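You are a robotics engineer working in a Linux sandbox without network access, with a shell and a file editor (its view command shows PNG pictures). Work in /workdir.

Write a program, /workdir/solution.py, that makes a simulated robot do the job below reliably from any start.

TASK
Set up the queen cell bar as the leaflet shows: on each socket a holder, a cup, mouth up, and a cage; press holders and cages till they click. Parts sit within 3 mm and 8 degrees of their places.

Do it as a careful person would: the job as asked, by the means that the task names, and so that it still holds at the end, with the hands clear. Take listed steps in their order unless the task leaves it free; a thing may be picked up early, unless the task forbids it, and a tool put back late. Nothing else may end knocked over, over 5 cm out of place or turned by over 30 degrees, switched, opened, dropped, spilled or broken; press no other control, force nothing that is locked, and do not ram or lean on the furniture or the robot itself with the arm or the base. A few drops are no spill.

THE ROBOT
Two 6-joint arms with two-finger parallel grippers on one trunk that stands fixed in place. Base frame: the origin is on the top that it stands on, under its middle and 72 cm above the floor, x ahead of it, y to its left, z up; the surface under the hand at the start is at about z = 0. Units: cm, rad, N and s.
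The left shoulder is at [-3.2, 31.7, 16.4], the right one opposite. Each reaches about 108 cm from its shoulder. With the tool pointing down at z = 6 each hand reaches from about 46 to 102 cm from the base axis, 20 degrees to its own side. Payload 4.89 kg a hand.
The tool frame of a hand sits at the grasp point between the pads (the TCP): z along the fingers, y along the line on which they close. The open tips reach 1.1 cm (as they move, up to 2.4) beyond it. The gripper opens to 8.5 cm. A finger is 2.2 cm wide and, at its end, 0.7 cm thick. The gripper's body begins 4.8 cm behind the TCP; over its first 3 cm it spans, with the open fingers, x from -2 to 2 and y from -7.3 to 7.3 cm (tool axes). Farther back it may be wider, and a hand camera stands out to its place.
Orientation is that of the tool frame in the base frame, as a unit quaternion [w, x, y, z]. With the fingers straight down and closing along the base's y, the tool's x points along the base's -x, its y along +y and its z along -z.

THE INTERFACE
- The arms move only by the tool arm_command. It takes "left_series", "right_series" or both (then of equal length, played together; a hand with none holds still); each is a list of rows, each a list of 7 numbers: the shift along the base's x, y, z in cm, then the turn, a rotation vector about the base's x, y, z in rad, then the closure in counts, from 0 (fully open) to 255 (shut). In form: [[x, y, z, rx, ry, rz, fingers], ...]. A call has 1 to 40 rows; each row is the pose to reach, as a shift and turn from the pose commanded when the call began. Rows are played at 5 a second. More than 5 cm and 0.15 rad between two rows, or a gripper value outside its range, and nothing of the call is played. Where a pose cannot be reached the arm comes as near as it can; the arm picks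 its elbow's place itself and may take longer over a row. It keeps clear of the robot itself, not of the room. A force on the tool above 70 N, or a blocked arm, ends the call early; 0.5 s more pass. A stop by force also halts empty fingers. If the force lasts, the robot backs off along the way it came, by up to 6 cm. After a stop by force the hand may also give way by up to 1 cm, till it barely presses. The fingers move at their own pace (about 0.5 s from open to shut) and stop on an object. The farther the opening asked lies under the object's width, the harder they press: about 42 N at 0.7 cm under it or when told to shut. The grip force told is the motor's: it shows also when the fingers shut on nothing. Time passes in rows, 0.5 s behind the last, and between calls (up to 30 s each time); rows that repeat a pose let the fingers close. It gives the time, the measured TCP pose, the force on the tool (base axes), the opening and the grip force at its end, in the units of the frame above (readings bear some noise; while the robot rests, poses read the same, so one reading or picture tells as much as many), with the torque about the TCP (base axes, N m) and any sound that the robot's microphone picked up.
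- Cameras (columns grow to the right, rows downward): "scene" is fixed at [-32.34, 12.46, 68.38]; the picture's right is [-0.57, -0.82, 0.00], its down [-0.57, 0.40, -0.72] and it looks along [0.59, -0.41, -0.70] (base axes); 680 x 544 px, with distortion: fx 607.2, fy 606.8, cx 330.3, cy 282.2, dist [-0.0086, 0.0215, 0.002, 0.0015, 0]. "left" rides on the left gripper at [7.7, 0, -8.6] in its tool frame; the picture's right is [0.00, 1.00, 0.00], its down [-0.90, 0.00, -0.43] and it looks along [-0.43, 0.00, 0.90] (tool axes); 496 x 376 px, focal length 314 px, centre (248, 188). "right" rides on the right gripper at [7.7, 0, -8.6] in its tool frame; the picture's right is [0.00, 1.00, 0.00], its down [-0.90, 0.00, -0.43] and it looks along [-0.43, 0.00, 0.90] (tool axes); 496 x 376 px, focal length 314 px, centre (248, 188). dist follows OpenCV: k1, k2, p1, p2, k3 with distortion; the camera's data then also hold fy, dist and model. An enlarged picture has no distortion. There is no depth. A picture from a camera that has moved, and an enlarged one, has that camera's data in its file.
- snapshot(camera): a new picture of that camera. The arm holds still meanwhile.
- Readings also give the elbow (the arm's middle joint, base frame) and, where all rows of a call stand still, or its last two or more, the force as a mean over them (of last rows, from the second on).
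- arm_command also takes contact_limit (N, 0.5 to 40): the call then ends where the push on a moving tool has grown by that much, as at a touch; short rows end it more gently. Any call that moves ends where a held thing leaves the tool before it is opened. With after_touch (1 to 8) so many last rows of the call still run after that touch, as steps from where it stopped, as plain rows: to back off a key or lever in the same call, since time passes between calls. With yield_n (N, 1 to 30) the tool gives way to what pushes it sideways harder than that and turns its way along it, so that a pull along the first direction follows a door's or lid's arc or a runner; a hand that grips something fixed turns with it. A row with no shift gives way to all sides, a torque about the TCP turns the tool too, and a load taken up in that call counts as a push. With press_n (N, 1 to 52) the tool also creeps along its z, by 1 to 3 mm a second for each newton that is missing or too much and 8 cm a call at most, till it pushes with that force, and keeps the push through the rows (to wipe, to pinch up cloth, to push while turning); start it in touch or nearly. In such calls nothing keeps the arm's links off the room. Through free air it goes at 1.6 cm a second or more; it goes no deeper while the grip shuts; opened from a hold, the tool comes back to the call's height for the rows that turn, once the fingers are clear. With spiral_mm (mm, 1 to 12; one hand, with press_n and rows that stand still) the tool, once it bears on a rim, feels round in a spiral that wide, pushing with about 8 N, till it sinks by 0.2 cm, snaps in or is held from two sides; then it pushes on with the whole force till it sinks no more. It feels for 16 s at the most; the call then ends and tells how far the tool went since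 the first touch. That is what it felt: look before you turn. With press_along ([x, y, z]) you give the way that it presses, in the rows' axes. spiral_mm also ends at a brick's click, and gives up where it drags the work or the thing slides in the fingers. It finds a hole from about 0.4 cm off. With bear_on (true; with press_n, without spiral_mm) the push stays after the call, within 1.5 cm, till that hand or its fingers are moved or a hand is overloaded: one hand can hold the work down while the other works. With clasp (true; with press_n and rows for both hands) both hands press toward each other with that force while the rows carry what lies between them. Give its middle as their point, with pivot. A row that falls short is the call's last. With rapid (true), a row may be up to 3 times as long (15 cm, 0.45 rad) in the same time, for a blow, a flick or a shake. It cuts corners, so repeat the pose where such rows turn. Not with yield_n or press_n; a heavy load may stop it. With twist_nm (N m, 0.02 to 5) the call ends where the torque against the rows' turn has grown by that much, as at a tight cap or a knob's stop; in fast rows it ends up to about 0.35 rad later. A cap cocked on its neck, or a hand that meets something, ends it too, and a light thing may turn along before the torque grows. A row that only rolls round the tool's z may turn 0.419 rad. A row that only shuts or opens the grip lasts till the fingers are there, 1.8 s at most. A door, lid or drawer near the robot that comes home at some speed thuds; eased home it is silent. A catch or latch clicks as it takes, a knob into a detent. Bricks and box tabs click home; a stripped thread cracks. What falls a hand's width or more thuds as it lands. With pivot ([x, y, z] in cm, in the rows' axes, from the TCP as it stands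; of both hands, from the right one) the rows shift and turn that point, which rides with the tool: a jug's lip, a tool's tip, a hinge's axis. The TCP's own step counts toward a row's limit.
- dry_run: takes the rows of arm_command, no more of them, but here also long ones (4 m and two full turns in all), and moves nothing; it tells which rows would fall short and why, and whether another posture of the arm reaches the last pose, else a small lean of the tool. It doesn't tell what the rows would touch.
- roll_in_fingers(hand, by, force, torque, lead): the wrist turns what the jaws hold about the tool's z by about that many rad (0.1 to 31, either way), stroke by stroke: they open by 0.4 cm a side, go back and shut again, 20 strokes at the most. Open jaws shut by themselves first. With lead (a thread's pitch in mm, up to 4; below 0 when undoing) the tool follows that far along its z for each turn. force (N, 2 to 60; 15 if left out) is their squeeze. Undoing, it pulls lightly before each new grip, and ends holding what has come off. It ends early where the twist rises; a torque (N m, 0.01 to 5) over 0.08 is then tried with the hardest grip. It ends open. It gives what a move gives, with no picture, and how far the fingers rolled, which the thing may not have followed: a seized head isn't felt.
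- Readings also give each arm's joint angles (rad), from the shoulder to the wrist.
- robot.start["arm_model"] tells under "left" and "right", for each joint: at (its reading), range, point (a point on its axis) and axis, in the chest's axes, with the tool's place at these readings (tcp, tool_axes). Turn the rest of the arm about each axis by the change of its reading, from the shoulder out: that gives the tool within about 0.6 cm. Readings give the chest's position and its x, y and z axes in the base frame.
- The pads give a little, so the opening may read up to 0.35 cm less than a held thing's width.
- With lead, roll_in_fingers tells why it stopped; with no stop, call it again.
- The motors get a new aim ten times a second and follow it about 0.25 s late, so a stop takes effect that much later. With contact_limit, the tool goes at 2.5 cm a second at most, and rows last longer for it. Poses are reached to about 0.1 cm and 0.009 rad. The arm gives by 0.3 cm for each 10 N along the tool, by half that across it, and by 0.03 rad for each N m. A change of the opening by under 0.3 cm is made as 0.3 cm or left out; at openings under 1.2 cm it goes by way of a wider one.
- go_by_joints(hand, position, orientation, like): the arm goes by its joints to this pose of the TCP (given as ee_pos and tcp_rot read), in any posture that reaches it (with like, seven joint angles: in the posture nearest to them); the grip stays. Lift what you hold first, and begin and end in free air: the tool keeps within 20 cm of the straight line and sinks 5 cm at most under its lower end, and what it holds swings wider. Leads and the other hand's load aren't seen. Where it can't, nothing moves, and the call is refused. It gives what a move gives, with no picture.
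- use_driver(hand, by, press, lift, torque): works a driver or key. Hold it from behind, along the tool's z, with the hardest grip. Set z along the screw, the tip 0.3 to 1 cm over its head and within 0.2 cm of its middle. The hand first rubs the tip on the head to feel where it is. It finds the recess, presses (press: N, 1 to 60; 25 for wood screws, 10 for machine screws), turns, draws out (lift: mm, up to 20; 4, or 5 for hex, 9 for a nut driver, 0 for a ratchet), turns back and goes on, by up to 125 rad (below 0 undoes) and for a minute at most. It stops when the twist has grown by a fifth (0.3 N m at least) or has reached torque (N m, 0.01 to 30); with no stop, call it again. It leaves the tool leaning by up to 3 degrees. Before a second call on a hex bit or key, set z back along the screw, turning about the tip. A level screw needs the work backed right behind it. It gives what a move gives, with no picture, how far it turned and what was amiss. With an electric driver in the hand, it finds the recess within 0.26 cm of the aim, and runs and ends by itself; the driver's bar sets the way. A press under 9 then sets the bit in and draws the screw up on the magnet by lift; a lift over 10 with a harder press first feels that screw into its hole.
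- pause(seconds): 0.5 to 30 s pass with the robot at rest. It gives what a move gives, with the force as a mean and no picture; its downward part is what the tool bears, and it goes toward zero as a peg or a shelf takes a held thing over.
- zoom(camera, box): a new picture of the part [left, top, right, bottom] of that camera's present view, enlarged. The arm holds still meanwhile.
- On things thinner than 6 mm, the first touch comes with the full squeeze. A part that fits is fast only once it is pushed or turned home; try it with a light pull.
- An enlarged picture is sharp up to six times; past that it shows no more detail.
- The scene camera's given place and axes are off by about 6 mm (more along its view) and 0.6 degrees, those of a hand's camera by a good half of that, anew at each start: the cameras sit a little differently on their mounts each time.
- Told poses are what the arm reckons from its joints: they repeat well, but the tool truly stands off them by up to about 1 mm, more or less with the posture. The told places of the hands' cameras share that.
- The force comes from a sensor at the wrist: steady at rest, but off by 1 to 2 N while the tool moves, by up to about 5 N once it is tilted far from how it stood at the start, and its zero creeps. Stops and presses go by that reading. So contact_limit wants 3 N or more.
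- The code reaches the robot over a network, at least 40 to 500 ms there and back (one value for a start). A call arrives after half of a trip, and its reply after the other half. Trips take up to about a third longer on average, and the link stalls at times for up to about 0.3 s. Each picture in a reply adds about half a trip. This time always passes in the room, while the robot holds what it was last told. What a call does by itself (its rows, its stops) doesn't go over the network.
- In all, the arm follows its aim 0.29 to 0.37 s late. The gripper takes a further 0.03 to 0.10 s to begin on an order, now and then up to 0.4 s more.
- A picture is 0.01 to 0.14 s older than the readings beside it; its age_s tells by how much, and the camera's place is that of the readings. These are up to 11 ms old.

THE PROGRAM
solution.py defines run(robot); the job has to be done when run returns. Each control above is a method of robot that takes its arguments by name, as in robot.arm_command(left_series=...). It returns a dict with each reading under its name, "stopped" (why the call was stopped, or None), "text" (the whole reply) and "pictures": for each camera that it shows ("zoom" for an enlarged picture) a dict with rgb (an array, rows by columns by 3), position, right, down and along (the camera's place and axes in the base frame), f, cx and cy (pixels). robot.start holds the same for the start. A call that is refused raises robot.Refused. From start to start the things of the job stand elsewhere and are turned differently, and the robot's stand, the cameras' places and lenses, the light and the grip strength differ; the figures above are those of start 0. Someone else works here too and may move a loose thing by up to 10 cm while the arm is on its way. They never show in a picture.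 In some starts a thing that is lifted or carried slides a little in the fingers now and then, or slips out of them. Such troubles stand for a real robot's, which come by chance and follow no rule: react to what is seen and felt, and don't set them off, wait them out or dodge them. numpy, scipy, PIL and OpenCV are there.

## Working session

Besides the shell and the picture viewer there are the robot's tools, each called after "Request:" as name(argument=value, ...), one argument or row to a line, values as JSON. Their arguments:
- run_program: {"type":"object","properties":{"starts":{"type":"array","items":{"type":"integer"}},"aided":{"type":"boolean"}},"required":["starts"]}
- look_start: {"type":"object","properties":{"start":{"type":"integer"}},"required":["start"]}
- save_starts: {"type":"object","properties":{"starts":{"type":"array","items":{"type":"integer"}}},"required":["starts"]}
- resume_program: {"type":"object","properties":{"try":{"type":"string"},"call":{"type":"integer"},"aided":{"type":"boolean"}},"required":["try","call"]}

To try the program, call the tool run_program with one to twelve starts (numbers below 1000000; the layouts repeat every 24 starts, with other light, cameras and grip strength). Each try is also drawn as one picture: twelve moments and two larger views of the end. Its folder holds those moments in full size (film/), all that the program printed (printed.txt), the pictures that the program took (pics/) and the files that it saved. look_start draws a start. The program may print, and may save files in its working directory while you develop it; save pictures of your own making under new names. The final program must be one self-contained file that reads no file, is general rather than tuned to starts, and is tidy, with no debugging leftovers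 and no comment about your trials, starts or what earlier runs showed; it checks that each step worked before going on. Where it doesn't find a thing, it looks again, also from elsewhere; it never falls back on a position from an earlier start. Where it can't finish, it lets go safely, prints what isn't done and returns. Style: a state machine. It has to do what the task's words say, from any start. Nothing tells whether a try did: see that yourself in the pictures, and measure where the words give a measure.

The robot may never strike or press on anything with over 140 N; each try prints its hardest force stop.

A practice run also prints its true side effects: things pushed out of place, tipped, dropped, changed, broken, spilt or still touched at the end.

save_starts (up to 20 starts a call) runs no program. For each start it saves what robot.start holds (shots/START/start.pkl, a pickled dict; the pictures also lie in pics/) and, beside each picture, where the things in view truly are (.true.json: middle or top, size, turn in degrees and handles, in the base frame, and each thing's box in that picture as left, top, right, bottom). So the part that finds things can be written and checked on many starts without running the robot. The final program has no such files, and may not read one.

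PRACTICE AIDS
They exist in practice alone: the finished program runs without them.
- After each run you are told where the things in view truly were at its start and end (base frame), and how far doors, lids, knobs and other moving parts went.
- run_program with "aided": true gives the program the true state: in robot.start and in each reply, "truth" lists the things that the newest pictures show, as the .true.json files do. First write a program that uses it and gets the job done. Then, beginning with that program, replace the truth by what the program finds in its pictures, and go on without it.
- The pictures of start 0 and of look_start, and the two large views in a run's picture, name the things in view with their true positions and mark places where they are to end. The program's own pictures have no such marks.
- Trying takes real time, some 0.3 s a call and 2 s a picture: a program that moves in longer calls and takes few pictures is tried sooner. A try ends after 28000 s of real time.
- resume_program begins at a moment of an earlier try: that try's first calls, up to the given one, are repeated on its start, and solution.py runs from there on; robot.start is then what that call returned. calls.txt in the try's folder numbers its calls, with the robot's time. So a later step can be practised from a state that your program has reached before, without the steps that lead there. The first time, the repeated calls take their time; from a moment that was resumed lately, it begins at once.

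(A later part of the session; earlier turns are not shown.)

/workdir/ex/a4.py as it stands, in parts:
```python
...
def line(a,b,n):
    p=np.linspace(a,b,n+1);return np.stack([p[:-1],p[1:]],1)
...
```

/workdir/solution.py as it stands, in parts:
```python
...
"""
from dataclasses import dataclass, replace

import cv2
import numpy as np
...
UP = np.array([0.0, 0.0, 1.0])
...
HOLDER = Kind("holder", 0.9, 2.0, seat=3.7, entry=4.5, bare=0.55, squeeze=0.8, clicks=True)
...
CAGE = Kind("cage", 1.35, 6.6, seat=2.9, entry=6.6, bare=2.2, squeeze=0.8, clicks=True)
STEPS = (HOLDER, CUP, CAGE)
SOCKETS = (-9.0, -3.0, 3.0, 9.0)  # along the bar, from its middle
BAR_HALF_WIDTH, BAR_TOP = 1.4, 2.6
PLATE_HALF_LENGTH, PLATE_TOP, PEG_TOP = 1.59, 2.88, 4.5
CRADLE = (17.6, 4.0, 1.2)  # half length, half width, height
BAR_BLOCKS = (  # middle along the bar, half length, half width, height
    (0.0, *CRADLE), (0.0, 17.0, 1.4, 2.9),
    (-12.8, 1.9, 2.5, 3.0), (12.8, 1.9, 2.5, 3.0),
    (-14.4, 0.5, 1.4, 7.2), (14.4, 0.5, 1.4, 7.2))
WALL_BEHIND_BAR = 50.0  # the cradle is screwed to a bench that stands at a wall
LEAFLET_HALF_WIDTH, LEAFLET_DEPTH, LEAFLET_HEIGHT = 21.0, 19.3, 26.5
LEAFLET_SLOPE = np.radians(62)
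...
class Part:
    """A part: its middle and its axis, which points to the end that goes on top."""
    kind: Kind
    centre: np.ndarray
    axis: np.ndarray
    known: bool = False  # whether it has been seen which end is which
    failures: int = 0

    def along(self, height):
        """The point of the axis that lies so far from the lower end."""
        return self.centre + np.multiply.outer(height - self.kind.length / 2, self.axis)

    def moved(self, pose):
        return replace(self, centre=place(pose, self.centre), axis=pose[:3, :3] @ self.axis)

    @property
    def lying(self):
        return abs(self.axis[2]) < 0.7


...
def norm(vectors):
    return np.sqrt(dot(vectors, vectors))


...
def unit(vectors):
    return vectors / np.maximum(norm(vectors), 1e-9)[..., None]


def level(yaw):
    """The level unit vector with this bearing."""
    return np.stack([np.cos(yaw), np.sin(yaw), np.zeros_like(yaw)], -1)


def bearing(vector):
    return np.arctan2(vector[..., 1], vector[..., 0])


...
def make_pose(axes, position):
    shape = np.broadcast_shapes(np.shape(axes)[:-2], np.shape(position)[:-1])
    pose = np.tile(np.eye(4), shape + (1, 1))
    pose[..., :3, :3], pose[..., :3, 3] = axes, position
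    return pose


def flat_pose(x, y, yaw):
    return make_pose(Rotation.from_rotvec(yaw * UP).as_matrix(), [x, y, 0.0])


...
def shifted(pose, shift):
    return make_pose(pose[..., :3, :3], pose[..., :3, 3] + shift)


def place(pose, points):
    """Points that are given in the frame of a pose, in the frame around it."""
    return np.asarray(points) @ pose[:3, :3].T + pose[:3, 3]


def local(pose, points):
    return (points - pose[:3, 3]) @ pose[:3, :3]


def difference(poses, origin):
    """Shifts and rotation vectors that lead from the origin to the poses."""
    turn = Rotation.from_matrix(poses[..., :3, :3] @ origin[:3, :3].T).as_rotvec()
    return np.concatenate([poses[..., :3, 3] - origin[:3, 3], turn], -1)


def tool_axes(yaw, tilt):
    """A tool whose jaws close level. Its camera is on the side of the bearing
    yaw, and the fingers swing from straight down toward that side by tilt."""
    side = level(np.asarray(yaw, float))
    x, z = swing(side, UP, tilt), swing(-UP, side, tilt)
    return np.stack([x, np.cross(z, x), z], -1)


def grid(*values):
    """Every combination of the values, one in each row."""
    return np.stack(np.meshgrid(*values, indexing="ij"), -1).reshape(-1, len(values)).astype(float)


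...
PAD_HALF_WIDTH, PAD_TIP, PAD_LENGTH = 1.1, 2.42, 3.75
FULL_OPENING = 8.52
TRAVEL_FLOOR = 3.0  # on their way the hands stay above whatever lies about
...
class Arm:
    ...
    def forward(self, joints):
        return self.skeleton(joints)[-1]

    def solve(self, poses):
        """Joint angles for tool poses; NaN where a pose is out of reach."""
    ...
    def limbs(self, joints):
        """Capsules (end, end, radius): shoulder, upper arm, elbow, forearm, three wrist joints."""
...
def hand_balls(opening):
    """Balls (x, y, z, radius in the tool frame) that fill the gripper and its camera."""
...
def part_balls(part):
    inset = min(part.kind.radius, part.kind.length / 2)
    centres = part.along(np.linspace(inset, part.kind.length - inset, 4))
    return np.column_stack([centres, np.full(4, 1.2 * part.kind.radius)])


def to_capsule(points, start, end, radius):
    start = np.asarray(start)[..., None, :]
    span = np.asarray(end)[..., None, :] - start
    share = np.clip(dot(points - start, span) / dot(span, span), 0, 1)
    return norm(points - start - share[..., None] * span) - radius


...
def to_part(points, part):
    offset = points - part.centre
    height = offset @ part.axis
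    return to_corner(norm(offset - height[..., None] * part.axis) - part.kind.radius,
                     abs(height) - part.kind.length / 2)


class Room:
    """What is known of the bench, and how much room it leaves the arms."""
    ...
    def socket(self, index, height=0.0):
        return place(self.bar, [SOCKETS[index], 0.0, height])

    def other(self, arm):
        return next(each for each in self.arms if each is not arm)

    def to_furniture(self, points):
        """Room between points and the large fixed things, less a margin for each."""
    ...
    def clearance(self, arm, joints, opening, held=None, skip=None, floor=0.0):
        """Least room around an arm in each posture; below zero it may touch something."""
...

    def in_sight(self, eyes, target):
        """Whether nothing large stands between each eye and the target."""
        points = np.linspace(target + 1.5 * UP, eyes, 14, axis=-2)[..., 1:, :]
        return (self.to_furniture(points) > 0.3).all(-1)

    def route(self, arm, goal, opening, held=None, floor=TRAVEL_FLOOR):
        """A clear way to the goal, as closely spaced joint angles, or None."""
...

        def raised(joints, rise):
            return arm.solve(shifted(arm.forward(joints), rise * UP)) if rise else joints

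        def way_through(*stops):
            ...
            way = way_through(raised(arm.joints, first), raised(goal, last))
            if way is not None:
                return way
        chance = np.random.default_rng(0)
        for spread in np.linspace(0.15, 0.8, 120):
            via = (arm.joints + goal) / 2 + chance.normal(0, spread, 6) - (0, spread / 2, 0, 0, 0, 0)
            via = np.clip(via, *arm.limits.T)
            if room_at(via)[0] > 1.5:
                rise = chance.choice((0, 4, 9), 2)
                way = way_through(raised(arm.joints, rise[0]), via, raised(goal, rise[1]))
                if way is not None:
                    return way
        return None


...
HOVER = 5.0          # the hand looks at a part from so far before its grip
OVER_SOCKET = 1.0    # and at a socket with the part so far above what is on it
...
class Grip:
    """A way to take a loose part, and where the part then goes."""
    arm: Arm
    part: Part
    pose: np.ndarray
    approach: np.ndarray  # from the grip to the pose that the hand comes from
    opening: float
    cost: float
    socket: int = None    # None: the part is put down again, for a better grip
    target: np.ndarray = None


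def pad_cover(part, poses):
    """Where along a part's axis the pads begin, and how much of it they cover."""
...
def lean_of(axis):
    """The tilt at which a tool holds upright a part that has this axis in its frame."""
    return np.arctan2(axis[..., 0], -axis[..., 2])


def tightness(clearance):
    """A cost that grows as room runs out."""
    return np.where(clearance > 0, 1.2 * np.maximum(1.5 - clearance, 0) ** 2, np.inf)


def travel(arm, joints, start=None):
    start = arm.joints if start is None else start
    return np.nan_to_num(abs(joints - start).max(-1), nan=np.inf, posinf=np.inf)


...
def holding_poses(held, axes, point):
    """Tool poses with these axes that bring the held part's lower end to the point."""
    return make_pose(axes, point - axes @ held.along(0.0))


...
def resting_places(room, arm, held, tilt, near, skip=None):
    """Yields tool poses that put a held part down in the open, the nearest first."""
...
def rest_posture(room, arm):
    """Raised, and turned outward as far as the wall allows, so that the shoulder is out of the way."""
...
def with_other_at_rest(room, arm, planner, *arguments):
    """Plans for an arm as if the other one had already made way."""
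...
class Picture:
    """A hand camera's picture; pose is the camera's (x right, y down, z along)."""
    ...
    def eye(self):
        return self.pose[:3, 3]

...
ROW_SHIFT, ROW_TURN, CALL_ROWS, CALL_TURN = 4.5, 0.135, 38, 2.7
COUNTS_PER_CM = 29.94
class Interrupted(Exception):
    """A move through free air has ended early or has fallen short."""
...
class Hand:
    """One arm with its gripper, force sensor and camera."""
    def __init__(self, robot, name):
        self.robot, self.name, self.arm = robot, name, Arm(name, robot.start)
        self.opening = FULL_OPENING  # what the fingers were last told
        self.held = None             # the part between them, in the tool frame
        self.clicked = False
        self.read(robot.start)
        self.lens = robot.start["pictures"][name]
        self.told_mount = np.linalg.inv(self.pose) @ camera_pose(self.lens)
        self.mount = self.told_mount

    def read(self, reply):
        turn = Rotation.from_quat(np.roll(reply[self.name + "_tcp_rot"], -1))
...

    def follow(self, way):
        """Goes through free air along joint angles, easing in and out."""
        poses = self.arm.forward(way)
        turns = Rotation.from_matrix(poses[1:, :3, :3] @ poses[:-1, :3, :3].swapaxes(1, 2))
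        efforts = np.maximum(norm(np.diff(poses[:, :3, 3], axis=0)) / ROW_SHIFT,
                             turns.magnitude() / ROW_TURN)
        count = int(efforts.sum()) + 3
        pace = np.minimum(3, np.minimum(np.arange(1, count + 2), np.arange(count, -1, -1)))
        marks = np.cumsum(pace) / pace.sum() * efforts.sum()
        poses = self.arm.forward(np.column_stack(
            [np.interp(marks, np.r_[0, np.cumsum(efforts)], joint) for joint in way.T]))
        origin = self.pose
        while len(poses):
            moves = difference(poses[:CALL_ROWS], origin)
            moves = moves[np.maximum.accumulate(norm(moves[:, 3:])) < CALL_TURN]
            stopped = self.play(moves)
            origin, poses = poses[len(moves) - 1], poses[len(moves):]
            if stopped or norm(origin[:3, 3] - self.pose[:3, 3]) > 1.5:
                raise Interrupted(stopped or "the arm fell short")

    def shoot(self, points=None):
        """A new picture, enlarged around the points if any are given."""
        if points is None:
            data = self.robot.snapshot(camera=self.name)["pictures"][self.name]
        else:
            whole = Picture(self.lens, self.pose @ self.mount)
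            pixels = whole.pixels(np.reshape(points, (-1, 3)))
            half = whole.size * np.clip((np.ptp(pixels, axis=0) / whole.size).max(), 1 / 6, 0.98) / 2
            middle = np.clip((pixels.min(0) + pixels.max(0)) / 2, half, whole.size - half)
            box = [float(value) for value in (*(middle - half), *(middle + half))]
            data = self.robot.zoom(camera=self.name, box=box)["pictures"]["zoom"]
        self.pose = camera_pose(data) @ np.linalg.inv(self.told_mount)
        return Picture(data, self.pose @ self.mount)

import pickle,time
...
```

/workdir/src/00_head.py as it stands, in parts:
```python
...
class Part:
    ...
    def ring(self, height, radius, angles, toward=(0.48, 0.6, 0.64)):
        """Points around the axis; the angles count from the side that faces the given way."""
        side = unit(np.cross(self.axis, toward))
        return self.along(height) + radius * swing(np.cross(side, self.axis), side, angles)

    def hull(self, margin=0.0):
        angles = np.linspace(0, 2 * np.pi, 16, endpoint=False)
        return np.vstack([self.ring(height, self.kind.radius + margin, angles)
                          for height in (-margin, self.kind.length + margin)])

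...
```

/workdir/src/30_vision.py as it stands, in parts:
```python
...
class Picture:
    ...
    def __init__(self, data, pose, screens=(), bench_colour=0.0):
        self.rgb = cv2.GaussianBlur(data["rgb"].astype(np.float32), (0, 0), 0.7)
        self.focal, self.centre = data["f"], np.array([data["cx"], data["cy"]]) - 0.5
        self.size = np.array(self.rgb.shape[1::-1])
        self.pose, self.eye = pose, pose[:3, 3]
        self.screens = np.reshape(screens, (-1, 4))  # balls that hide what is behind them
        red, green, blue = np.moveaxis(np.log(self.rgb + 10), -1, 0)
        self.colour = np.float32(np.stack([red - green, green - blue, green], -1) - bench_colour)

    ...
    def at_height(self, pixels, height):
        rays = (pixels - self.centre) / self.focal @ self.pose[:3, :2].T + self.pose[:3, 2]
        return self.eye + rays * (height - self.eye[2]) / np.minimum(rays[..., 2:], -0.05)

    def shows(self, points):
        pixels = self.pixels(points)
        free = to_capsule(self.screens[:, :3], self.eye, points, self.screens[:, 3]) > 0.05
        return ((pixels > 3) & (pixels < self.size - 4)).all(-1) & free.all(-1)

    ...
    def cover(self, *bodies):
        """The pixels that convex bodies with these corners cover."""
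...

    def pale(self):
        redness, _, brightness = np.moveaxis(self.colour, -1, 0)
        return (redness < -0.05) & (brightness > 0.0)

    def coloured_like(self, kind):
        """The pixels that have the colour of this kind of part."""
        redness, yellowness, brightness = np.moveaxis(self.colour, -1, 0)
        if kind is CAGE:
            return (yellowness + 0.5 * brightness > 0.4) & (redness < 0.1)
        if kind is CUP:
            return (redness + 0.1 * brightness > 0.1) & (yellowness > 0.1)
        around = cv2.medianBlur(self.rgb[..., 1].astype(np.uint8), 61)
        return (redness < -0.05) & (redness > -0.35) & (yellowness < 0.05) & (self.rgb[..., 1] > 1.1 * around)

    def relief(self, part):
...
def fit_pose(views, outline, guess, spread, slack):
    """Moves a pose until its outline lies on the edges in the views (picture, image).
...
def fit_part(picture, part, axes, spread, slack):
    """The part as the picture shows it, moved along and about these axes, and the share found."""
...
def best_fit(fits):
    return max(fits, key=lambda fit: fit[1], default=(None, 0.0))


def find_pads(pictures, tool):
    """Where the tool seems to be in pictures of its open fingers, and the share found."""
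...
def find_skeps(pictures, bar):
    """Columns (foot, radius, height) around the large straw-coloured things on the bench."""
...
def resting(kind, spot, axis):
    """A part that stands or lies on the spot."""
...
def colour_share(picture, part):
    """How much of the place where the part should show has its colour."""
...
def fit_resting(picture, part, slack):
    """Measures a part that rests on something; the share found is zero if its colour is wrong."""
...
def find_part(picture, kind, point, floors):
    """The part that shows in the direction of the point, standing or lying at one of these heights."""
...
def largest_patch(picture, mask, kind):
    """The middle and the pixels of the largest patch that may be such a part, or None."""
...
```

View /workdir/v/a.png

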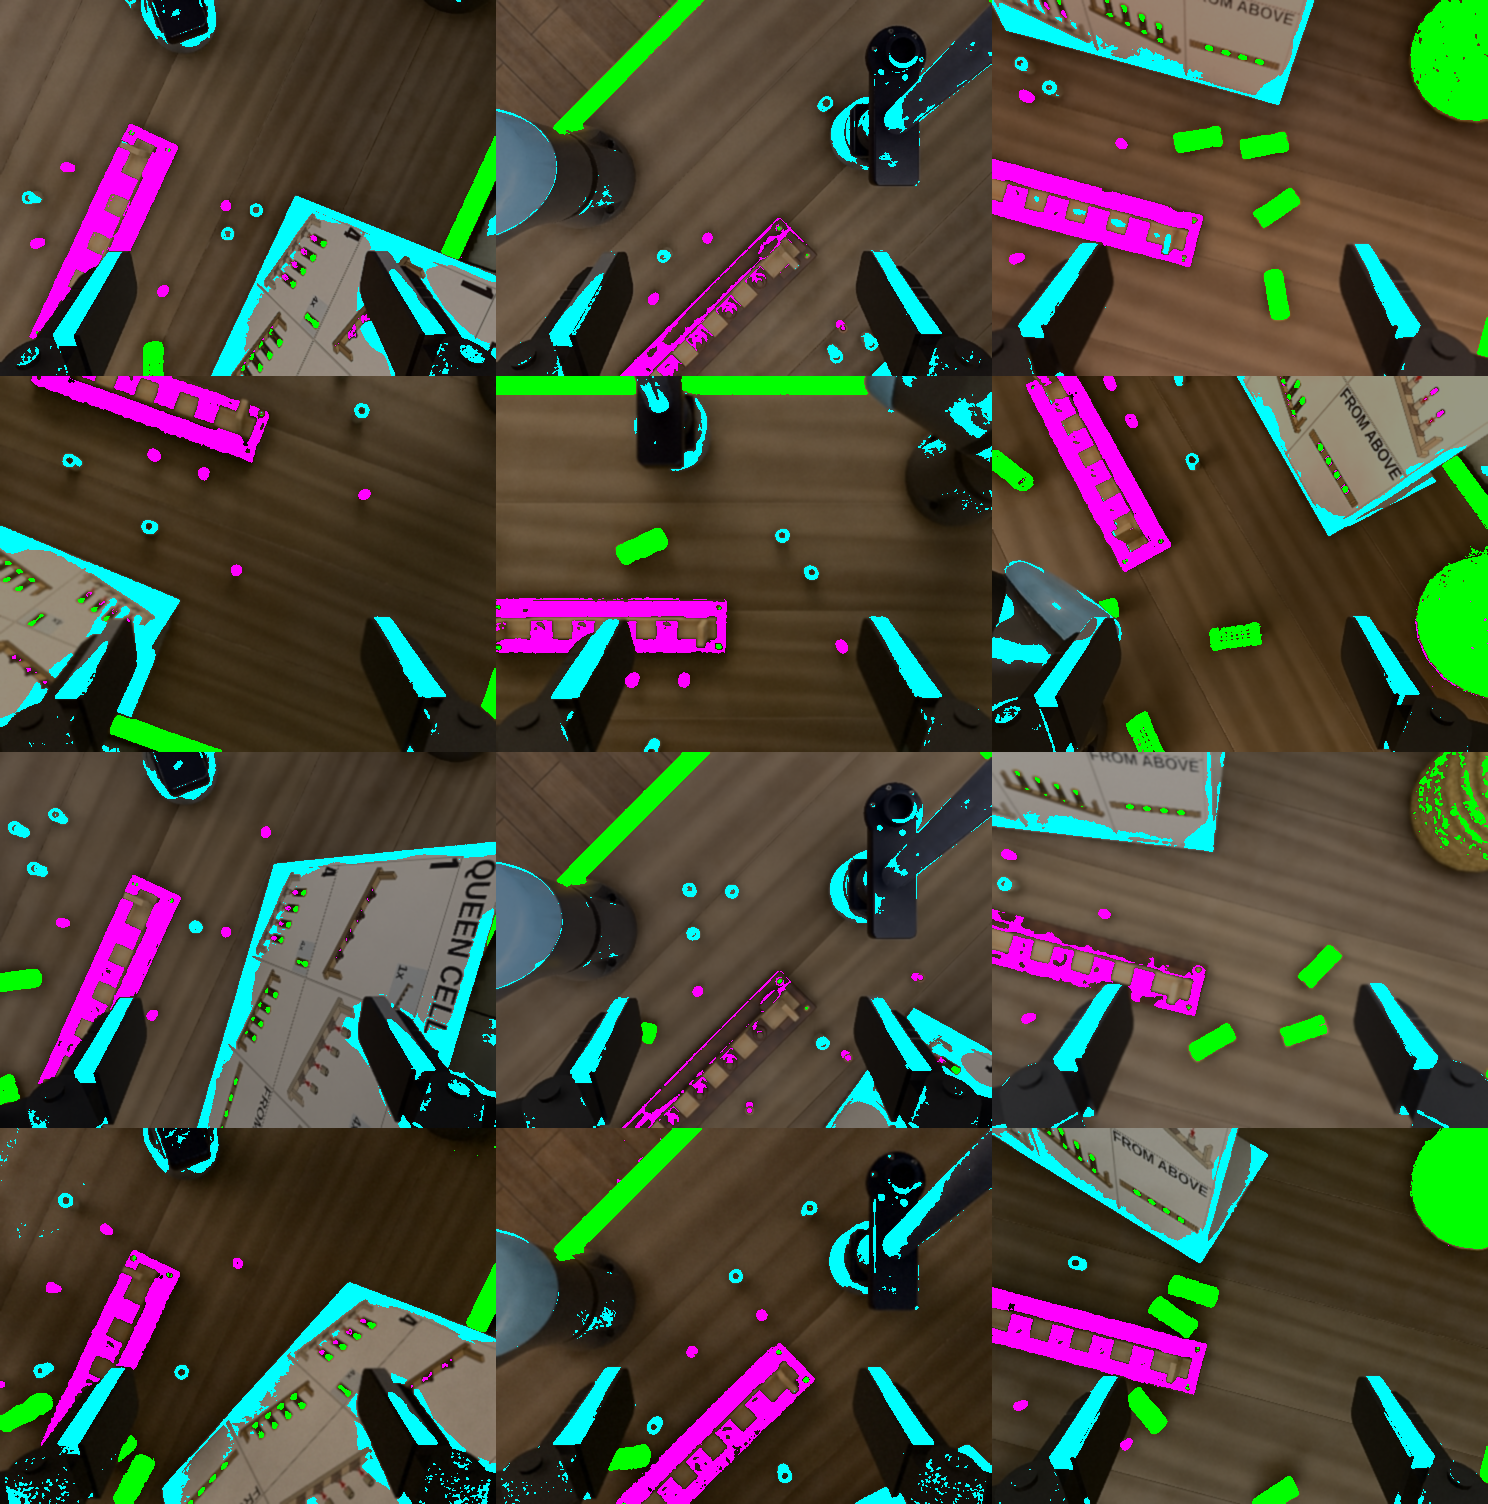

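```bash
cd /workdir; cat > ed.py <<'E'
def rep(f,*pairs):
    import glob
    f=glob.glob(f'/workdir/src/{f}*')[0];s=open(f).read()
    for a,b in zip(pairs[::2],pairs[1::2]):
        assert s.count(a)==1,(f,s.count(a),a)
        s=s.replace(a,b)
    open(f,'w').write(s)
def redef(f,name,new):
    """replace a def (by name) with new text"""
    import glob,ast
    f=glob.glob(f'/workdir/src/{f}*')[0];s=open(f).read();L=s.split('\n')
    n=[x for x in ast.walk(ast.parse(s)) if isinstance(x,(ast.FunctionDef,ast.ClassDef)) and x.name==name];assert len(n)==1,name
    L[n[0].lineno-1:n[0].end_lineno]=new.strip('\n').split('\n');open(f,'w').write('\n'.join(L))
def add(f,new):
    import glob
    open(glob.glob(f'/workdir/src/{f}*')[0],'a').write(new)
E
python3 - <<'E'
from ed import *
rep('00','from dataclasses import dataclass, replace\n','from dataclasses import dataclass, replace\nfrom enum import Enum, auto\n',
'WALL_BEHIND_BAR = 50.0  # the cradle is screwed to a bench that stands at a wall\n',
'BENCH = (-56.0, -33.0), (56.0, 44.0)  # the bench that the cradle is screwed to, in the bar\'s frame\nWALL_BEHIND_BAR = 50.0\n',
'    failures: int = 0','    failures: float = 0')
redef('10','in_sight','''
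    def in_sight(self, eyes, targets, arm=None, joints=None):
        """Whether nothing large is between eyes and targets, with the arm in these postures."""
        shares = np.linspace(0, 1, 17)[:, None] ** 1.4
        points = (1 - shares) * targets[..., None, :] + shares * eyes[..., None, :]
        gaps = self.to_furniture(points)
        for each in self.arms:
            for limb in each.limbs(joints if each is arm else each.joints)[:4]:
                gaps = np.minimum(gaps, to_capsule(points, *limb) - 0.5)
        return (gaps > 0).all(-1)
''')
rep('10','''    def other(self, arm):''','''    def seated(self, index, kind):
        return Part(kind, self.socket(index, kind.seat + kind.length / 2), UP, known=True)

    def mounted_parts(self):
        return [self.seated(index, kind) for index, count in enumerate(self.mounted) for kind in STEPS[:count]]

    def missing(self, kind):
        """How many parts of this kind are neither mounted nor known to lie about."""
        return len(SOCKETS) - sum(part.kind is kind for part in self.loose + self.mounted_parts())

    def on_bench(self, points):
        spots = local(self.bar, points)[..., :2]
        return ((spots > BENCH[0]) & (spots < BENCH[1])).all(-1)

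    def bar_corners(self, margin):
        return [place(self.bar, grid(*[(-half - margin, half + margin) for half in (length, width)],
                                     (0, height)) + (middle, 0, 0))
                for middle, length, width, height in BAR_BLOCKS + ((0.0, 10.0, 0.6, PEG_TOP),)]

    def floors(self, point):
        """The heights at which a part near this point may rest."""
        along, across, _ = abs(local(self.bar, point))
        return [0.0] + [height for length, width, height in (CRADLE, (14.0, BAR_HALF_WIDTH, BAR_TOP))
                        if along < length + 0.5 and across < width + 0.5]

    def other(self, arm):''',
'''        def raised(joints, rise):
            return arm.solve(shifted(arm.forward(joints), rise * UP)) if rise else joints
''','''        def raised(joints, rise, lean=0.0):
            return arm.solve(shifted(arm.forward(joints), rise * (UP + lean))) if rise else joints
''',
'''                rise = chance.choice((0, 4, 9), 2)
                way = way_through(raised(arm.joints, rise[0]), via, raised(goal, rise[1]))
''','''                first, last = (raised(end, chance.choice((0, 4, 9)), chance.normal(0, spread, 3))
                               for end in (arm.joints, goal))
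                way = way_through(first, via, last)
''')
add('20','''

def viewing_posture(room, arm, mount, target, distance, directions, tolerance):
    """Cost and joint angles of a view of the target from about one of these directions."""
    yaw, tilt = grid(np.radians(np.arange(0, 360, 15)), np.radians(np.arange(-30, 76, 10))).T
    axes = tool_axes(yaw, tilt)
    poses = make_pose(axes, target - axes @ place(mount, (0.0, -0.12 * distance, distance)))
    eyes, joints = (poses @ mount)[:, :3, 3], arm.solve(poses)
    off = np.arccos(np.minimum(unit(eyes - target) @ np.transpose(directions), 1)).min(1) / tolerance
    usable = (off < 1) & room.in_sight(eyes, target, arm, joints)
    if not usable.any():
        return np.inf, None
    gap = np.minimum(*(room.clearance(arm, joints[usable], opening, floor=TRAVEL_FLOOR)
                       for opening in (2.0, FULL_OPENING)))
    cost = tightness(gap - 0.5) + travel(arm, joints[usable]) + 1.5 * off[usable]
    return cost.min(), joints[usable][cost.argmin()]
''')
rep('30','''        around = cv2.medianBlur(self.rgb[..., 1].astype(np.uint8), 61)
        return (redness < -0.05) & (redness > -0.35) & (yellowness < 0.05) & (self.rgb[..., 1] > 1.1 * around)
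''','''        green, step = self.rgb[..., 1], int(0.4 * self.focal / self.eye[2]) + 1
        around = cv2.resize(cv2.medianBlur(np.uint8(green[::step, ::step]), 17), green.shape[::-1])
        return (redness < -0.05) & (redness > -0.35) & (yellowness < 0.05) & (green > 1.1 * around)
''','''    def pale(self):''','''    def balance(self, bench):
        """Takes the colour of these pixels for the bench's; tells by how much that was off."""
        offset = np.median(self.colour[bench], 0) if bench.mean() > 0.15 else 0.0
        self.colour -= offset
        return offset

    def pale(self):''')
add('30','''

def open_bench(picture, room):
    """The pixels in which nothing large hides the bench."""
    width, height = picture.size // 4
    points = picture.at_height(4 * grid(range(height), range(width))[:, ::-1] + 1.5, 1.4)
    free = picture.shows(points) & room.on_bench(points) & (unit(picture.eye - points)[:, 2] > 0.6)
    free[free] = room.in_sight(picture.eye, points[free])
    return cv2.resize(np.uint8(free).reshape(height, width), picture.size, interpolation=cv2.INTER_NEAREST) > 0


def with_ends_told(picture, part):
    """The part with its axis toward its top, if the picture looks far enough into one end."""
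    kind, sight = part.kind, unit(picture.eye - part.centre)
    turned = replace(part, axis=part.axis * np.sign(sight @ part.axis))
    if unit(picture.eye - turned.along(kind.length)) @ turned.axis < 0.55:
        return part
    angles = np.linspace(0, 2 * np.pi, 36, endpoint=False)
    face = np.array([turned.ring(kind.length, radius, angles) for radius in kind.bore * np.linspace(0.2, 0.85, 6)])
    if not picture.shows(face).all():
        return part
    shades = picture.read(np.log(picture.rgb[..., 0] + 10), face)
    hollow = np.ptp(np.percentile(shades, [4, 96])) > 0.2
    top = hollow != (kind is CAGE) or kind is HOLDER
    return replace(turned, axis=turned.axis if top else -turned.axis, known=True)
''')
redef('40','play','''
    def play(self, moves, opening=None, **options):
        """Plays shifts and turns from the commanded pose, then sets the opening; tells of a stop."""
        openings = [self.opening] * len(moves) + [self.opening if opening is None else opening]
        counts = np.clip(np.round((FULL_OPENING - np.array(openings)) * COUNTS_PER_CM), 0, 255)
        rows = [[*map(float, move), int(count)] for move, count in zip([*moves, moves[-1]], counts)]
        reply = self.robot.arm_command(**{self.name + "_series": rows}, **options)
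        self.read(reply)
        if not reply["stopped"]:
            self.opening = openings[-1]
        return reply["stopped"]

    def set_opening(self, opening):
        self.play([np.zeros(6)], opening)

    def nudge(self, rise):
        """Moves the commanded pose up or down, whatever the tool bears on."""
        return self.play([np.r_[rise * UP, 0, 0, 0]])

    def glide(self, pose, step=2.0, opening=None, **options):
        """Goes straight to a pose that is near."""
        move = difference(pose, self.pose)
        count = min(int(max(norm(move[:3]) / step, norm(move[3:]) / ROW_TURN)) + 1, CALL_ROWS)
        return self.play(np.linspace(0, move, count + 1)[1:], opening, **options)
''')
rep('40','def follow(self, way):','def follow(self, way, opening=None):',
'np.minimum(np.arange(1, count + 2), np.arange(count, -1, -1))','np.minimum(np.arange(1, count + 1), np.arange(count, 0, -1))',
'stopped = self.play(moves)','stopped = self.play(moves, opening if len(moves) == len(poses) else None)',
'''        return Picture(data, self.pose @ self.mount)
''','''        balls = hand_balls(self.width)
        balls = balls[balls[:, 2] > -7.0] if screened else balls[:0]
        screens = np.column_stack([place(self.pose, balls[:, :3]), balls[:, 3]])
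        return Picture(data, self.pose @ self.mount, screens, self.bench_colour)

    def calibrate(self):
        """Finds how the camera truly sits, from its view of the open fingers."""
        pictures = [self.shoot(place(self.pose, grid((-1.3, 1.3), (3.7 * side, 5.5 * side), (-3.2, 2.0))), False)
                    for side in (-1, 1)]
        seeming, found = find_pads(pictures, self.pose)
        if found > 0.85:
            self.mount = np.linalg.inv(seeming) @ self.pose @ self.mount
        return found > 0.85
''','def shoot(self, points=None):','def shoot(self, points=None, screened=True):',
'''        self.mount = self.told_mount
''','''        self.mount = self.told_mount
        self.bench_colour = np.zeros(3)
''')
E
cat > src/50_job.py <<'E'


# --------------------------------------------------------------------- the job

WELL_SEEN = 0.65   # share of an outline that has to be found
MOST_FAILURES = 5  # of one part, before it is left
MOST_STATES = 700
GRIP_PUSH, TIP_PUSH = 36.0, 58.0  # hardest push through the grip, and with the finger tips


class State(Enum):
    GET_READY = auto()
    FIND_BAR = auto()
    FIND_LEAFLET = auto()
    SEARCH = auto()
    CHOOSE = auto()
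    INSPECT = auto()
    APPROACH = auto()
    PICK = auto()
    ALIGN = auto()
    INSERT = auto()
    RELEASE = auto()
    VERIFY = auto()
    PUSH_HOME = auto()
    PUT_DOWN = auto()
    RECOVER = auto()
    REVIEW = auto()
    FINISH = auto()
    DONE = auto()


class Job:
    """The state machine: each state is the method of its name, which returns the next state."""

    def __init__(self, robot):
        self.robot = robot
        self.hands = [Hand(robot, "left"), Hand(robot, "right")]
        self.room = Room([hand.arm for hand in self.hands])
        self.hand = self.hands[0]  # the one at work
        self.grip = None
        self.overviews = []
        self.search_from = None
        self.sweeps = 0            # searches in a row that left a part unfound
        self.attempts = 0          # at the socket, with the present part
        self.unloaded = 0.0        # the upward force reading in free air

    def run(self):
        state, count = State.GET_READY, 0
        while state is not State.DONE:
            count += 1
            try:
                state = getattr(self, state.name.lower())()
            except (Interrupted, self.robot.Refused) as trouble:
                print(f"{state.name} was interrupted: {trouble}")
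                state = State.DONE if state is State.FINISH else State.RECOVER
            if count > MOST_STATES and state is not State.DONE:
                state = State.FINISH
        for index, count in enumerate(self.room.mounted):
            lacking = ", ".join(kind.name for kind in STEPS[count:])
            print(f"Socket {index + 1}:", f"not done, it lacks: {lacking}" if lacking else "complete")

    # Moving and looking

    def move(self, hand, joints, opening=None):
        way = None if np.isnan(joints).any() else self.room.route(hand.arm, joints, hand.width, hand.held)
        if way is None:
            raise Interrupted("there is no clear way")
        hand.follow(way, opening)

    def rest(self, hand):
        posture = rest_posture(self.room, hand.arm)
        if travel(hand.arm, posture) > 0.2:
            self.move(hand, posture, FULL_OPENING)

    def use(self, arm):
        """Gives the work to this arm; the other one makes way."""
        for hand in self.hands:
            if hand.arm is arm:
                self.hand = hand
            else:
                self.rest(hand)

    def look_at(self, target, distance, directions=(UP,), tolerance=0.6):
        """Brings a hand's camera to a view of the target; tells whether there is one."""
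        views = [(*with_other_at_rest(self.room, hand.arm, viewing_posture, hand.mount, target, distance,
                                      directions, tolerance), hand) for hand in self.hands]
        cost, joints, hand = min(views, key=lambda view: view[0] + (view[2] is not self.hand))
        if np.isfinite(cost):
            self.use(hand.arm)
            self.move(hand, joints, FULL_OPENING)
        return np.isfinite(cost)

    def measure_bar(self, picture, slack):
        """Corrects the bar's pose by this picture."""
        picture.screens = np.vstack([picture.screens, *map(part_balls, self.room.mounted_parts())])
        pose, found = fit_pose([(picture, picture.rgb)], bar_outline, self.room.bar,
                               (slack, slack, 0, 0, 0, 0.02 * slack), slack)
        if found > 0.5:
            self.room.bar = pose
        return found > 0.5

    def take_stock(self):
        """Brings the list of loose parts up to date; gives the picture and where it shows the bench."""
        room, hand = self.room, self.hand
        picture = hand.shoot()
        bench = open_bench(picture, room)
        bar = picture.cover(*room.bar_corners(0.3))
        hand.bench_colour += picture.balance(bench & ~bar)
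        room.loose = [part for part in room.loose if not picture.read(bench, part.hull()).all()
                      or colour_share(picture, part) > (0.5 if part.kind is CAGE else 0.08)]
        for kind in STEPS:
            mask = picture.coloured_like(kind) & bench & ~(bar & (kind is not CAGE))
            for _ in range(7):
                known = room.mounted_parts() + [part for part in room.loose if part.kind is kind]
                patch = largest_patch(picture, mask & ~picture.cover(*(part.hull(0.6) for part in known)), kind)
                if patch is None:
                    break
                point, pixels = patch
                reach = 0.7 * kind.length + 0.8
                close = hand.shoot(point + grid((-reach, reach), (-reach, reach)) @ picture.pose[:3, :2].T)
                part, found = find_part(close, kind, point, room.floors(point))
                if found > WELL_SEEN and picture.read(bench, part.hull()).mean() > 0.7:
                    room.loose = [other for other in room.loose if to_part(other.centre, part) > 0.3]
                    room.loose.append(with_ends_told(close, part) if part.lying else part)
                else:
                    mask &= ~pixels
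        return picture, bench

    def measure_held(self, picture):
        """Corrects where the part sits in the fingers; tells whether it was seen."""
        hand, fits = self.hand, []
        for turn in (0.0, -0.2, 0.2, -0.45, 0.45):
            guess = hand.held.moved(hand.pose)
            guess.axis = Rotation.from_rotvec(turn * hand.pose[:3, 1]).apply(guess.axis)
            fits.append(fit_part(picture, guess, hand.pose[:3, :3], (0.4, 0.05, 0.4, 0.005, 0.15, 0.005), 0.9))
            if fits[-1][1] > 0.8:
                break
        part, found = best_fit(fits)
        if found > 0.55:
            hand.held = part.moved(np.linalg.inv(hand.pose))
        return found > 0.55

    def measure_seated(self, index, kind):
        """How far above its seat the part on this socket is; None if it isn't seen there."""
        part = self.room.seated(index, kind)
        picture = self.hand.shoot(np.vstack([part.hull(0.8), self.around_socket(index)]))
        seen, found = fit_part(picture, part, np.eye(3), (0.02, 0.02, 0.6, 0.02, 0.02, 0), 0.6)
        offset = seen.centre - part.centre
        placed = norm(offset[:2]) < 0.3 and seen.axis[2] > np.cos(np.radians(8))
        return offset[2] if found > 0.55 and placed and colour_share(picture, seen) > 0.12 else None

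    def around_socket(self, index):
        return place(self.room.bar, grid(SOCKETS[index] + np.array([-4.8, 4.8]), (-1.8, 1.8), [BAR_TOP]))

    def holding(self):
        return self.hand.held is not None and abs(self.hand.width - 2 * self.hand.held.kind.radius) < 0.2

    def lower_end(self):
        return place(self.hand.pose, self.hand.held.along(0.0))

    def over_socket(self, height):
        """The tool pose that holds the part upright on the socket's axis, its lower end at this height."""
        held = self.hand.held
        axes = tool_axes(bearing(self.grip.target[:3, 0]), lean_of(held.axis))
        return holding_poses(held, axes, self.room.socket(self.grip.socket, height))

    def push(self, limit, lowest):
        """Pushes down in small steps till it clicks or the tool is this low, then eases off."""
        hand = self.hand
        for _ in range(16):
            load = hand.force[2] - self.unloaded
            if hand.clicked or load > limit or hand.pose[2, 3] < lowest:
                break
            hand.nudge(-np.clip((limit - load) / 60, 0.1, 0.25))
        for _ in range(4):
            load = hand.force[2] - self.unloaded
            if load < 5.0:
                break
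            hand.nudge(load / 36)

    def fail(self, weight=1.0):
        self.grip.part.failures += weight

    def lose(self, near):
        """Gives up what was known of the part in work, so that it is looked for."""
        self.room.loose = [part for part in self.room.loose if part is not self.grip.part]
        self.hand.held, self.search_from = None, near
        return State.SEARCH

    # The states

    def get_ready(self):
        for hand in self.hands:
            for roll in (0.0, 0.7, -0.7):
                self.move(hand, rest_posture(self.room, hand.arm) + (0, 0, 0, 0, 0, roll), FULL_OPENING)
                if hand.calibrate():
                    break
            self.overviews.append((hand, hand.shoot()))
        return State.FIND_BAR

    def find_bar(self):
        finds = [(*find_bar(picture), picture) for _, picture in self.overviews]
        for spot in grid([25], [0, -25, 25], [BAR_TOP]):
            if best_fit(finds)[1] < 0.7 and self.look_at(spot, 62.0):
                self.overviews.append((self.hand, self.hand.shoot()))
                finds.append((*find_bar(self.overviews[-1][1]), self.overviews[-1][1]))
        self.room.bar, match, picture = best_fit(finds)
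        if match > 0.7 and self.measure_bar(picture, 1.0):
            self.search_from = self.room.bar[:3, 3]
            return State.FIND_LEAFLET
        print("The bar was not found.")
        self.room.bar = None
        return State.FINISH

    def find_leaflet(self):
        room = self.room
        for spot in place(room.bar, grid([0, 25, -25], [10], [2])):
            if self.look_at(spot, 62.0):
                self.overviews.append((self.hand, self.hand.shoot()))
            for hand, picture in self.overviews:
                picture.balance(open_bench(picture, room))
                hand.bench_colour = picture.bench_colour
            pictures = [picture for _, picture in self.overviews]
            room.leaflet, room.bulky = find_leaflet(pictures, room.bar), find_skeps(pictures, room.bar)
            if room.leaflet is not None:
                break
        return State.SEARCH

    def search(self):
        """Looks the bench over, outward from search_from, till every part is accounted for."""
        room = self.room
        spots = place(room.bar, grid(*(np.arange(low + 2, high, 3) for low, high in zip(*BENCH)), [1.4]))
        spots = spots[room.to_furniture(spots) > 0.5]
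        spots = spots[np.argsort(norm(spots - self.search_from))]
        direction = unit(UP + 0.5 * level(2.4 * self.sweeps) * bool(self.sweeps))
        while len(spots) and any(room.missing(kind) > 0 for kind in STEPS):
            unseen = norm(spots - spots[0]) > 3.5
            if self.look_at(spots[0], 36.0 if self.sweeps else 48.0, [direction], 0.8):
                picture, bench = self.take_stock()
                unseen &= picture.read(cv2.erode(np.uint8(bench), np.ones((11, 11))), spots) < 0.5
            spots = spots[unseen]
        self.sweeps = self.sweeps + 1 if any(room.missing(kind) > 0 for kind in STEPS) else 0
        return State.CHOOSE

    def choose(self):
        """Picks the next part of the leaflet's first unfinished step, and a grip for it."""
        room = self.room
        for step, kind in enumerate(STEPS):
            sockets = [index for index, count in enumerate(room.mounted) if count == step]
            parts = [part for part in room.loose if part.kind is kind and part.failures < MOST_FAILURES]
            if not sockets:
                continue
            unsure = [part for part in parts if part.lying and not part.known]
            if unsure:
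                nearest = min(unsure, key=lambda part: norm(part.centre - self.hand.pose[:3, 3]))
                self.grip = Grip(self.hand.arm, nearest)
                return State.INSPECT
            for planner in (direct_grip, relay_grip):
                grips = [with_other_at_rest(room, arm, planner, part, sockets) for part in parts for arm in room.arms]
                if any(grips):
                    self.grip = min(filter(None, grips), key=lambda grip: (
                        grip.cost + 2.0 * grip.part.failures + 1.0 * (grip.arm is not self.hand.arm)))
                    return State.APPROACH
            if room.missing(kind) > 0 and self.sweeps < 3:
                return State.SEARCH
        return State.REVIEW

    def inspect(self):
        """Looks into one end of a lying part."""
        part = self.grip.part
        ends = [unit(UP + 1.1 * side * part.axis) for side in (1, -1)]
        self.fail(0.5)
        if self.look_at(part.centre, 22.0 + 3 * part.failures, ends, 0.3):
            picture = self.hand.shoot(part.hull(1.0))
            seen, found = fit_resting(picture, part, 0.7)
            if found < WELL_SEEN:
                return self.lose(part.centre)
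            seen = with_ends_told(picture, seen)
            part.centre, part.axis, part.known = seen.centre, seen.axis, seen.known
            self.fail(-0.5 * part.known)
        return State.CHOOSE

    def approach(self):
        """Goes to just before the grip, and checks that the part and its neighbours are as they were."""
        room, grip, part = self.room, self.grip, self.grip.part
        self.use(grip.arm)
        self.move(self.hand, grip.arm.solve(shifted(grip.pose, grip.approach)), grip.opening)
        self.take_stock()
        picture = self.hand.shoot(part.hull(1.0))
        seen, found = fit_resting(picture, part, 0.7)
        if part not in room.loose or found < WELL_SEEN:
            return self.lose(part.centre)
        turn = np.cross(part.axis, seen.axis)[2]
        grip.pose = flat_pose(*seen.centre[:2], turn) @ flat_pose(*-part.centre[:2], 0.0) @ grip.pose
        if norm(seen.centre - part.centre) > 0.8 or abs(turn) > 0.15:
            seen.known = False
        seen = with_ends_told(picture, seen)
        as_planned = seen.axis @ part.axis > 0 and (seen.known or not seen.lying)
        part.centre, part.axis, part.known = seen.centre, seen.axis, seen.known
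        if as_planned and room.clearance(grip.arm, grip.arm.solve(grip.pose), grip.opening, skip=part) > -0.05:
            return State.PICK
        self.fail(0.3)
        return State.CHOOSE

    def pick(self):
        hand, grip, kind = self.hand, self.grip, self.grip.part.kind
        hand.glide(grip.pose, 0.5, contact_limit=6.0)
        if norm(hand.pose[:3, 3] - grip.pose[:3, 3]) < 0.35:
            hand.set_opening(2 * kind.radius - kind.squeeze)
            held = grip.part.moved(np.linalg.inv(hand.pose))
            hand.held = replace(held, centre=held.centre * (1, 0, 1), axis=unit(held.axis * (1, 0, 1)))
        if not self.holding():
            hand.held = None
            hand.set_opening(grip.opening)
        hand.glide(shifted(grip.pose, grip.approach), 1.5)
        if not self.holding():
            self.fail()
            return State.RECOVER
        self.room.loose.remove(grip.part)
        self.attempts = 0
        return State.PUT_DOWN if grip.socket is None else State.ALIGN

    def align(self):
        """Holds the part over the socket, and measures both in one view till they are in line."""
        hand, kind = self.hand, self.hand.held.kind
        height = kind.entry + OVER_SOCKET
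        self.move(hand, hand.arm.solve(self.over_socket(height)))
        for _ in range(4):
            if not self.holding():
                return State.RECOVER
            part = hand.held.moved(hand.pose)
            picture = hand.shoot(self.around_socket(self.grip.socket))
            picture.screens = np.vstack([picture.screens, part_balls(part)])
            seen = self.measure_bar(picture, 0.5) & self.measure_held(hand.shoot(part.hull(0.8), False))
            move = difference(self.over_socket(height), hand.pose)
            begin, _ = pad_cover(hand.held, np.eye(4)[None])
            seated = hand.arm.solve(self.over_socket(kind.seat))
            if begin < 0.5 * kind.bare or self.room.clearance(hand.arm, seated, hand.width, skip=self.grip.socket) < 0:
                break
            if seen and norm(move[:2]) < 0.35 and norm(move[3:]) < 0.06:
                return State.INSERT
            hand.glide(self.over_socket(height + 0.7 * (not seen)))
        self.fail()
        return State.PUT_DOWN

    def insert(self):
        """Lowers the part onto the socket, and presses it home if it is of a kind that clicks."""
        hand, kind = self.hand, self.hand.held.kind
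        hand.glide(self.over_socket(kind.entry + 0.4))
        if not self.holding():
            return State.RECOVER
        self.unloaded, hand.clicked = hand.force[2], False
        hand.glide(self.over_socket(kind.seat), 0.2, contact_limit=4.0)
        if self.lower_end()[2] > kind.seat + (0.9 if kind.clicks else 0.35):
            hand.glide(self.over_socket(kind.entry + OVER_SOCKET))
            self.attempts += 1
            self.fail(0.4)
            return State.ALIGN if self.attempts < 3 else State.PUT_DOWN
        if kind.clicks:
            self.push(GRIP_PUSH, self.over_socket(kind.seat - 0.4)[2, 3])
        return State.RELEASE

    def release(self):
        hand = self.hand
        hand.held, self.attempts = None, 0
        hand.set_opening(hand.width + 1.0)
        hand.glide(shifted(hand.pose, (HOVER + 1.0) * UP), 1.5)
        return State.VERIFY

    def verify(self):
        """A part counts as mounted when it is seen on its seat and, if it should, has clicked."""
        index, kind = self.grip.socket, self.grip.part.kind
        rise = self.measure_seated(index, kind)
        if rise is None and self.look_at(self.room.socket(index, kind.seat), 22.0, self.beside_bar(), 0.35):
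            self.measure_bar(self.hand.shoot(self.around_socket(index)), 0.5)
            rise = self.measure_seated(index, kind)
        if rise is None:
            return self.lose(self.room.socket(index))
        if self.hand.clicked or rise < 0.25 and (not kind.clicks or self.attempts):
            self.room.mounted[index] += 1
            return State.CHOOSE
        self.attempts += 1
        return State.PUSH_HOME if self.attempts < 3 else State.FINISH

    def beside_bar(self):
        return [unit(UP + side * self.room.bar[:3, 1]) for side in (1, -1)]

    def push_home(self):
        """Presses on the part's top with the finger tips."""
        hand, room, index, kind = self.hand, self.room, self.grip.socket, self.grip.part.kind
        opening = 0.7 * (kind is HOLDER)
        yaws = np.radians(np.arange(0, 360, 15))
        poses = make_pose(tool_axes(yaws, 0 * yaws), room.socket(index, kind.seat + kind.length + PAD_TIP))
        joints = hand.arm.solve(poses)
        home = poses[np.argmin(tightness(room.clearance(hand.arm, joints, opening, skip=index)) + travel(hand.arm, joints))]
        room.mounted[index] += 1
        try:
            self.move(hand, hand.arm.solve(shifted(home, 2.5 * UP)), opening)
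        finally:
            room.mounted[index] -= 1
        self.unloaded = hand.force[2]
        hand.glide(home, 0.2, contact_limit=4.0)
        if kind.clicks:
            self.push(TIP_PUSH, home[2, 3] - 0.5)
        hand.glide(shifted(home, HOVER * UP), 1.5, 2 * kind.radius + 1.5)
        return State.VERIFY

    def put_down(self):
        """Sets the held part down in the open, to be taken anew."""
        hand, room, grip = self.hand, self.room, self.grip
        if grip.socket is not None:
            tilt = lean_of(hand.held.axis) - lean_of(grip.part.axis @ grip.pose[:3, :3]) + lean_of(grip.pose[2, :3])
            grip.socket, grip.target = None, next(resting_places(room, hand.arm, hand.held, tilt, hand.pose[:3, 3]), grip.pose)
        self.move(hand, hand.arm.solve(shifted(grip.target, HOVER * UP)))
        hand.glide(grip.target, 0.35, contact_limit=4.0)
        if not self.holding():
            return State.RECOVER
        part = hand.held.moved(hand.pose)
        axis = unit(part.axis * ((1, 1, 0) if part.lying else UP))
        room.loose.append(replace(resting(part.kind, part.centre * (1, 1, 0), axis),
                                  known=part.known, failures=grip.part.failures + 0.3))
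        hand.held = None
        hand.set_opening(hand.width + 1.5)
        hand.glide(shifted(hand.pose, HOVER * UP), 1.5)
        return State.CHOOSE

    def recover(self):
        """After a stop or a failed grip: keeps what is still held, looks for what is not."""
        hand = self.hand
        if self.room.bar is None:
            return State.FINISH
        if self.grip is not None:
            self.fail(0.5)
        if self.holding():
            return State.PUT_DOWN if self.grip.part.failures < 2 * MOST_FAILURES else State.FINISH
        return State.SEARCH if hand.held is None else self.lose(hand.pose[:3, 3])

    def review(self):
        return State.FINISH

    def finish(self):
        for hand in self.hands:
            self.rest(hand)
        return State.DONE


def run(robot):
    Job(robot).run()
E
python3 - <<'E'
from ed import *
redef('30','balance','''
    def balance(self, bench):
        """Takes the colour of these pixels for the bench's, if there are enough of them."""
        offset = np.median(self.colour[bench], 0) if bench.mean() > 0.05 else 0.0
        self.colour -= offset
        self.bench_colour = self.bench_colour + offset
        return self.bench_colour
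''')
rep('30','''        red, green, blue = np.moveaxis(np.log''','''        self.bench_colour = bench_colour
        red, green, blue = np.moveaxis(np.log''')
rep('50','hand.bench_colour += picture','hand.bench_colour = picture','''                picture.balance(open_bench(picture, room))
                hand.bench_colour = picture.bench_colour
''','''                hand.bench_colour = picture.balance(open_bench(picture, room))
''')
rep('20','''    pose: np.ndarray
    approach: np.ndarray  # from the grip to the pose that the hand comes from
    opening: float
    cost: float
    socket: int = None    # None''','''    pose: np.ndarray = None
    approach: np.ndarray = None  # from the grip to the pose that the hand comes from
    opening: float = FULL_OPENING
    cost: float = 0.0
    socket: int = None           # None''')
E
cat > dbg.py <<'E'


# ---- development hooks
import pickle,time,traceback,copy,builtins
np.set_printoptions(precision=2,suppress=True,linewidth=200)
_out=open('out.txt','w');_clock=[0,0,0];_fits=[];_pics={};_state=['']
def say(*a): builtins.print(*a,file=_out,flush=True)
print=say
def _pid(p):
    if not hasattr(p,'n'): return -1
    _pics[p.n]=(p.data,p.pose,p.screens,p.bench_colour);return p.n
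_oi=Picture.__init__
def _init(s,data,*a,**k): _oi(s,data,*a,**k);s.data=data
Picture.__init__=_init
_os=Hand.shoot
def _shoot(s,*a,**k):
    p=_os(s,*a,**k);_clock[1]+=1;p.n=_clock[1];_pid(p);return p
Hand.shoot=_shoot
_or=Hand.read
def _read(s,r):
    _or(s,r);_clock[0]=r['clock']
    s.extra={k[:14]:str(v)[:110] for k,v in r.items() if not k.startswith(('left_','right_','chest','stopped in','arm_model')) and k not in('text','truth','pictures','clock') and 'allow a turn' not in k and v is not None}
Hand.read=_read
_op=Hand.play
def _play(s,moves,opening=None,**k):
    p0=s.pose;r=_op(s,moves,opening,**k);_clock[1]+=1
    say(f'    #{_clock[1]} {s.name[0]} n{len(moves)} at{s.pose[:3,3]} err{(difference(s.pose,p0)-moves[-1])[:3]} F{s.force} w{s.width}',f'low{place(s.pose,s.held.along(0.))}' if s.held else '',s.extra or '');return r
Hand.play=_play
def _wrap(name,show):
    f=globals()[name]
    def g(p,*a,**k):
        _clock[2]+=1;a0=copy.deepcopy(a);r=f(p,*a,**k);_clock[2]-=1
        if not _clock[2]:
            fz=lambda x:('part',x.kind.name,x.centre,x.axis,x.known) if isinstance(x,Part) else ('kind',x.name) if isinstance(x,Kind) else x
            _fits.append((name,_state[0],_pid(p),[fz(x) for x in a0],[fz(x) for x in (r if isinstance(r,tuple) else (r,))]));say(f'    p{p.n} {name}',show(a0,r))
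        return r
    globals()[name]=g
_sp=lambda a,r:f'{r[0].kind.name} {r[0].centre} {r[0].axis} found {r[1]:.2f}'+(f' d{r[0].centre-a[0].centre} {np.degrees(norm(np.cross(r[0].axis,a[0].axis))):.1f}deg' if isinstance(a[0],Part) else '')
for _n in('fit_part','fit_resting','find_part'): _wrap(_n,_sp)
_wrap('with_ends_told',lambda a,r:f'{r.axis} {r.known}')
_mb=Job.measure_bar
def _mbar(s,p,sl):
    b=s.room.bar;r=_mb(s,p,sl);_fits.append(('bar',_state[0],_pid(p),[b,sl],[s.room.bar]));say(f'    p{p.n} bar {r} {s.room.bar[:2,3]} {np.degrees(bearing(s.room.bar[:3,0])):.2f}');return r
Job.measure_bar=_mbar
def _ws(n):
    f=getattr(Job,n)
    def g(s):
        _state[0]=n;gr=s.grip
        say(f'{n.upper()} t={_clock[0]:.0f} #{_clock[1]} {s.room.mounted} loose {len(s.room.loose)}',f'{gr.arm.name} {gr.part.kind.name}{gr.part.centre} {gr.part.axis} tilt {np.degrees(lean_of(gr.pose[2,:3])):.0f} cost {gr.cost:.1f} sock {gr.socket} fails {gr.part.failures}' if n=='approach' else '')
        return f(s)
    setattr(Job,n,g)
for _s in State:
    if _s is not State.DONE: _ws(_s.name.lower())
_run=run
def run(robot):
    t0=time.time()
    try: _run(robot)
    except Exception: say('CRASH',traceback.format_exc())
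    say('real',round(time.time()-t0),'cpu',round(time.process_time()))
    pickle.dump((_pics,_fits),open('dbg.pkl','wb'))
E
cat > mk.sh <<'E'
#!/bin/sh
cd /workdir; if [ "$1" = final ]; then cat src/*.py > solution.py; else cat src/*.py dbg.py $@ > solution.py; fi; python3 -m py_compile solution.py; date
E
chmod +x mk.sh; ./mk.sh
```

```text
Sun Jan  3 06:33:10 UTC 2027
```

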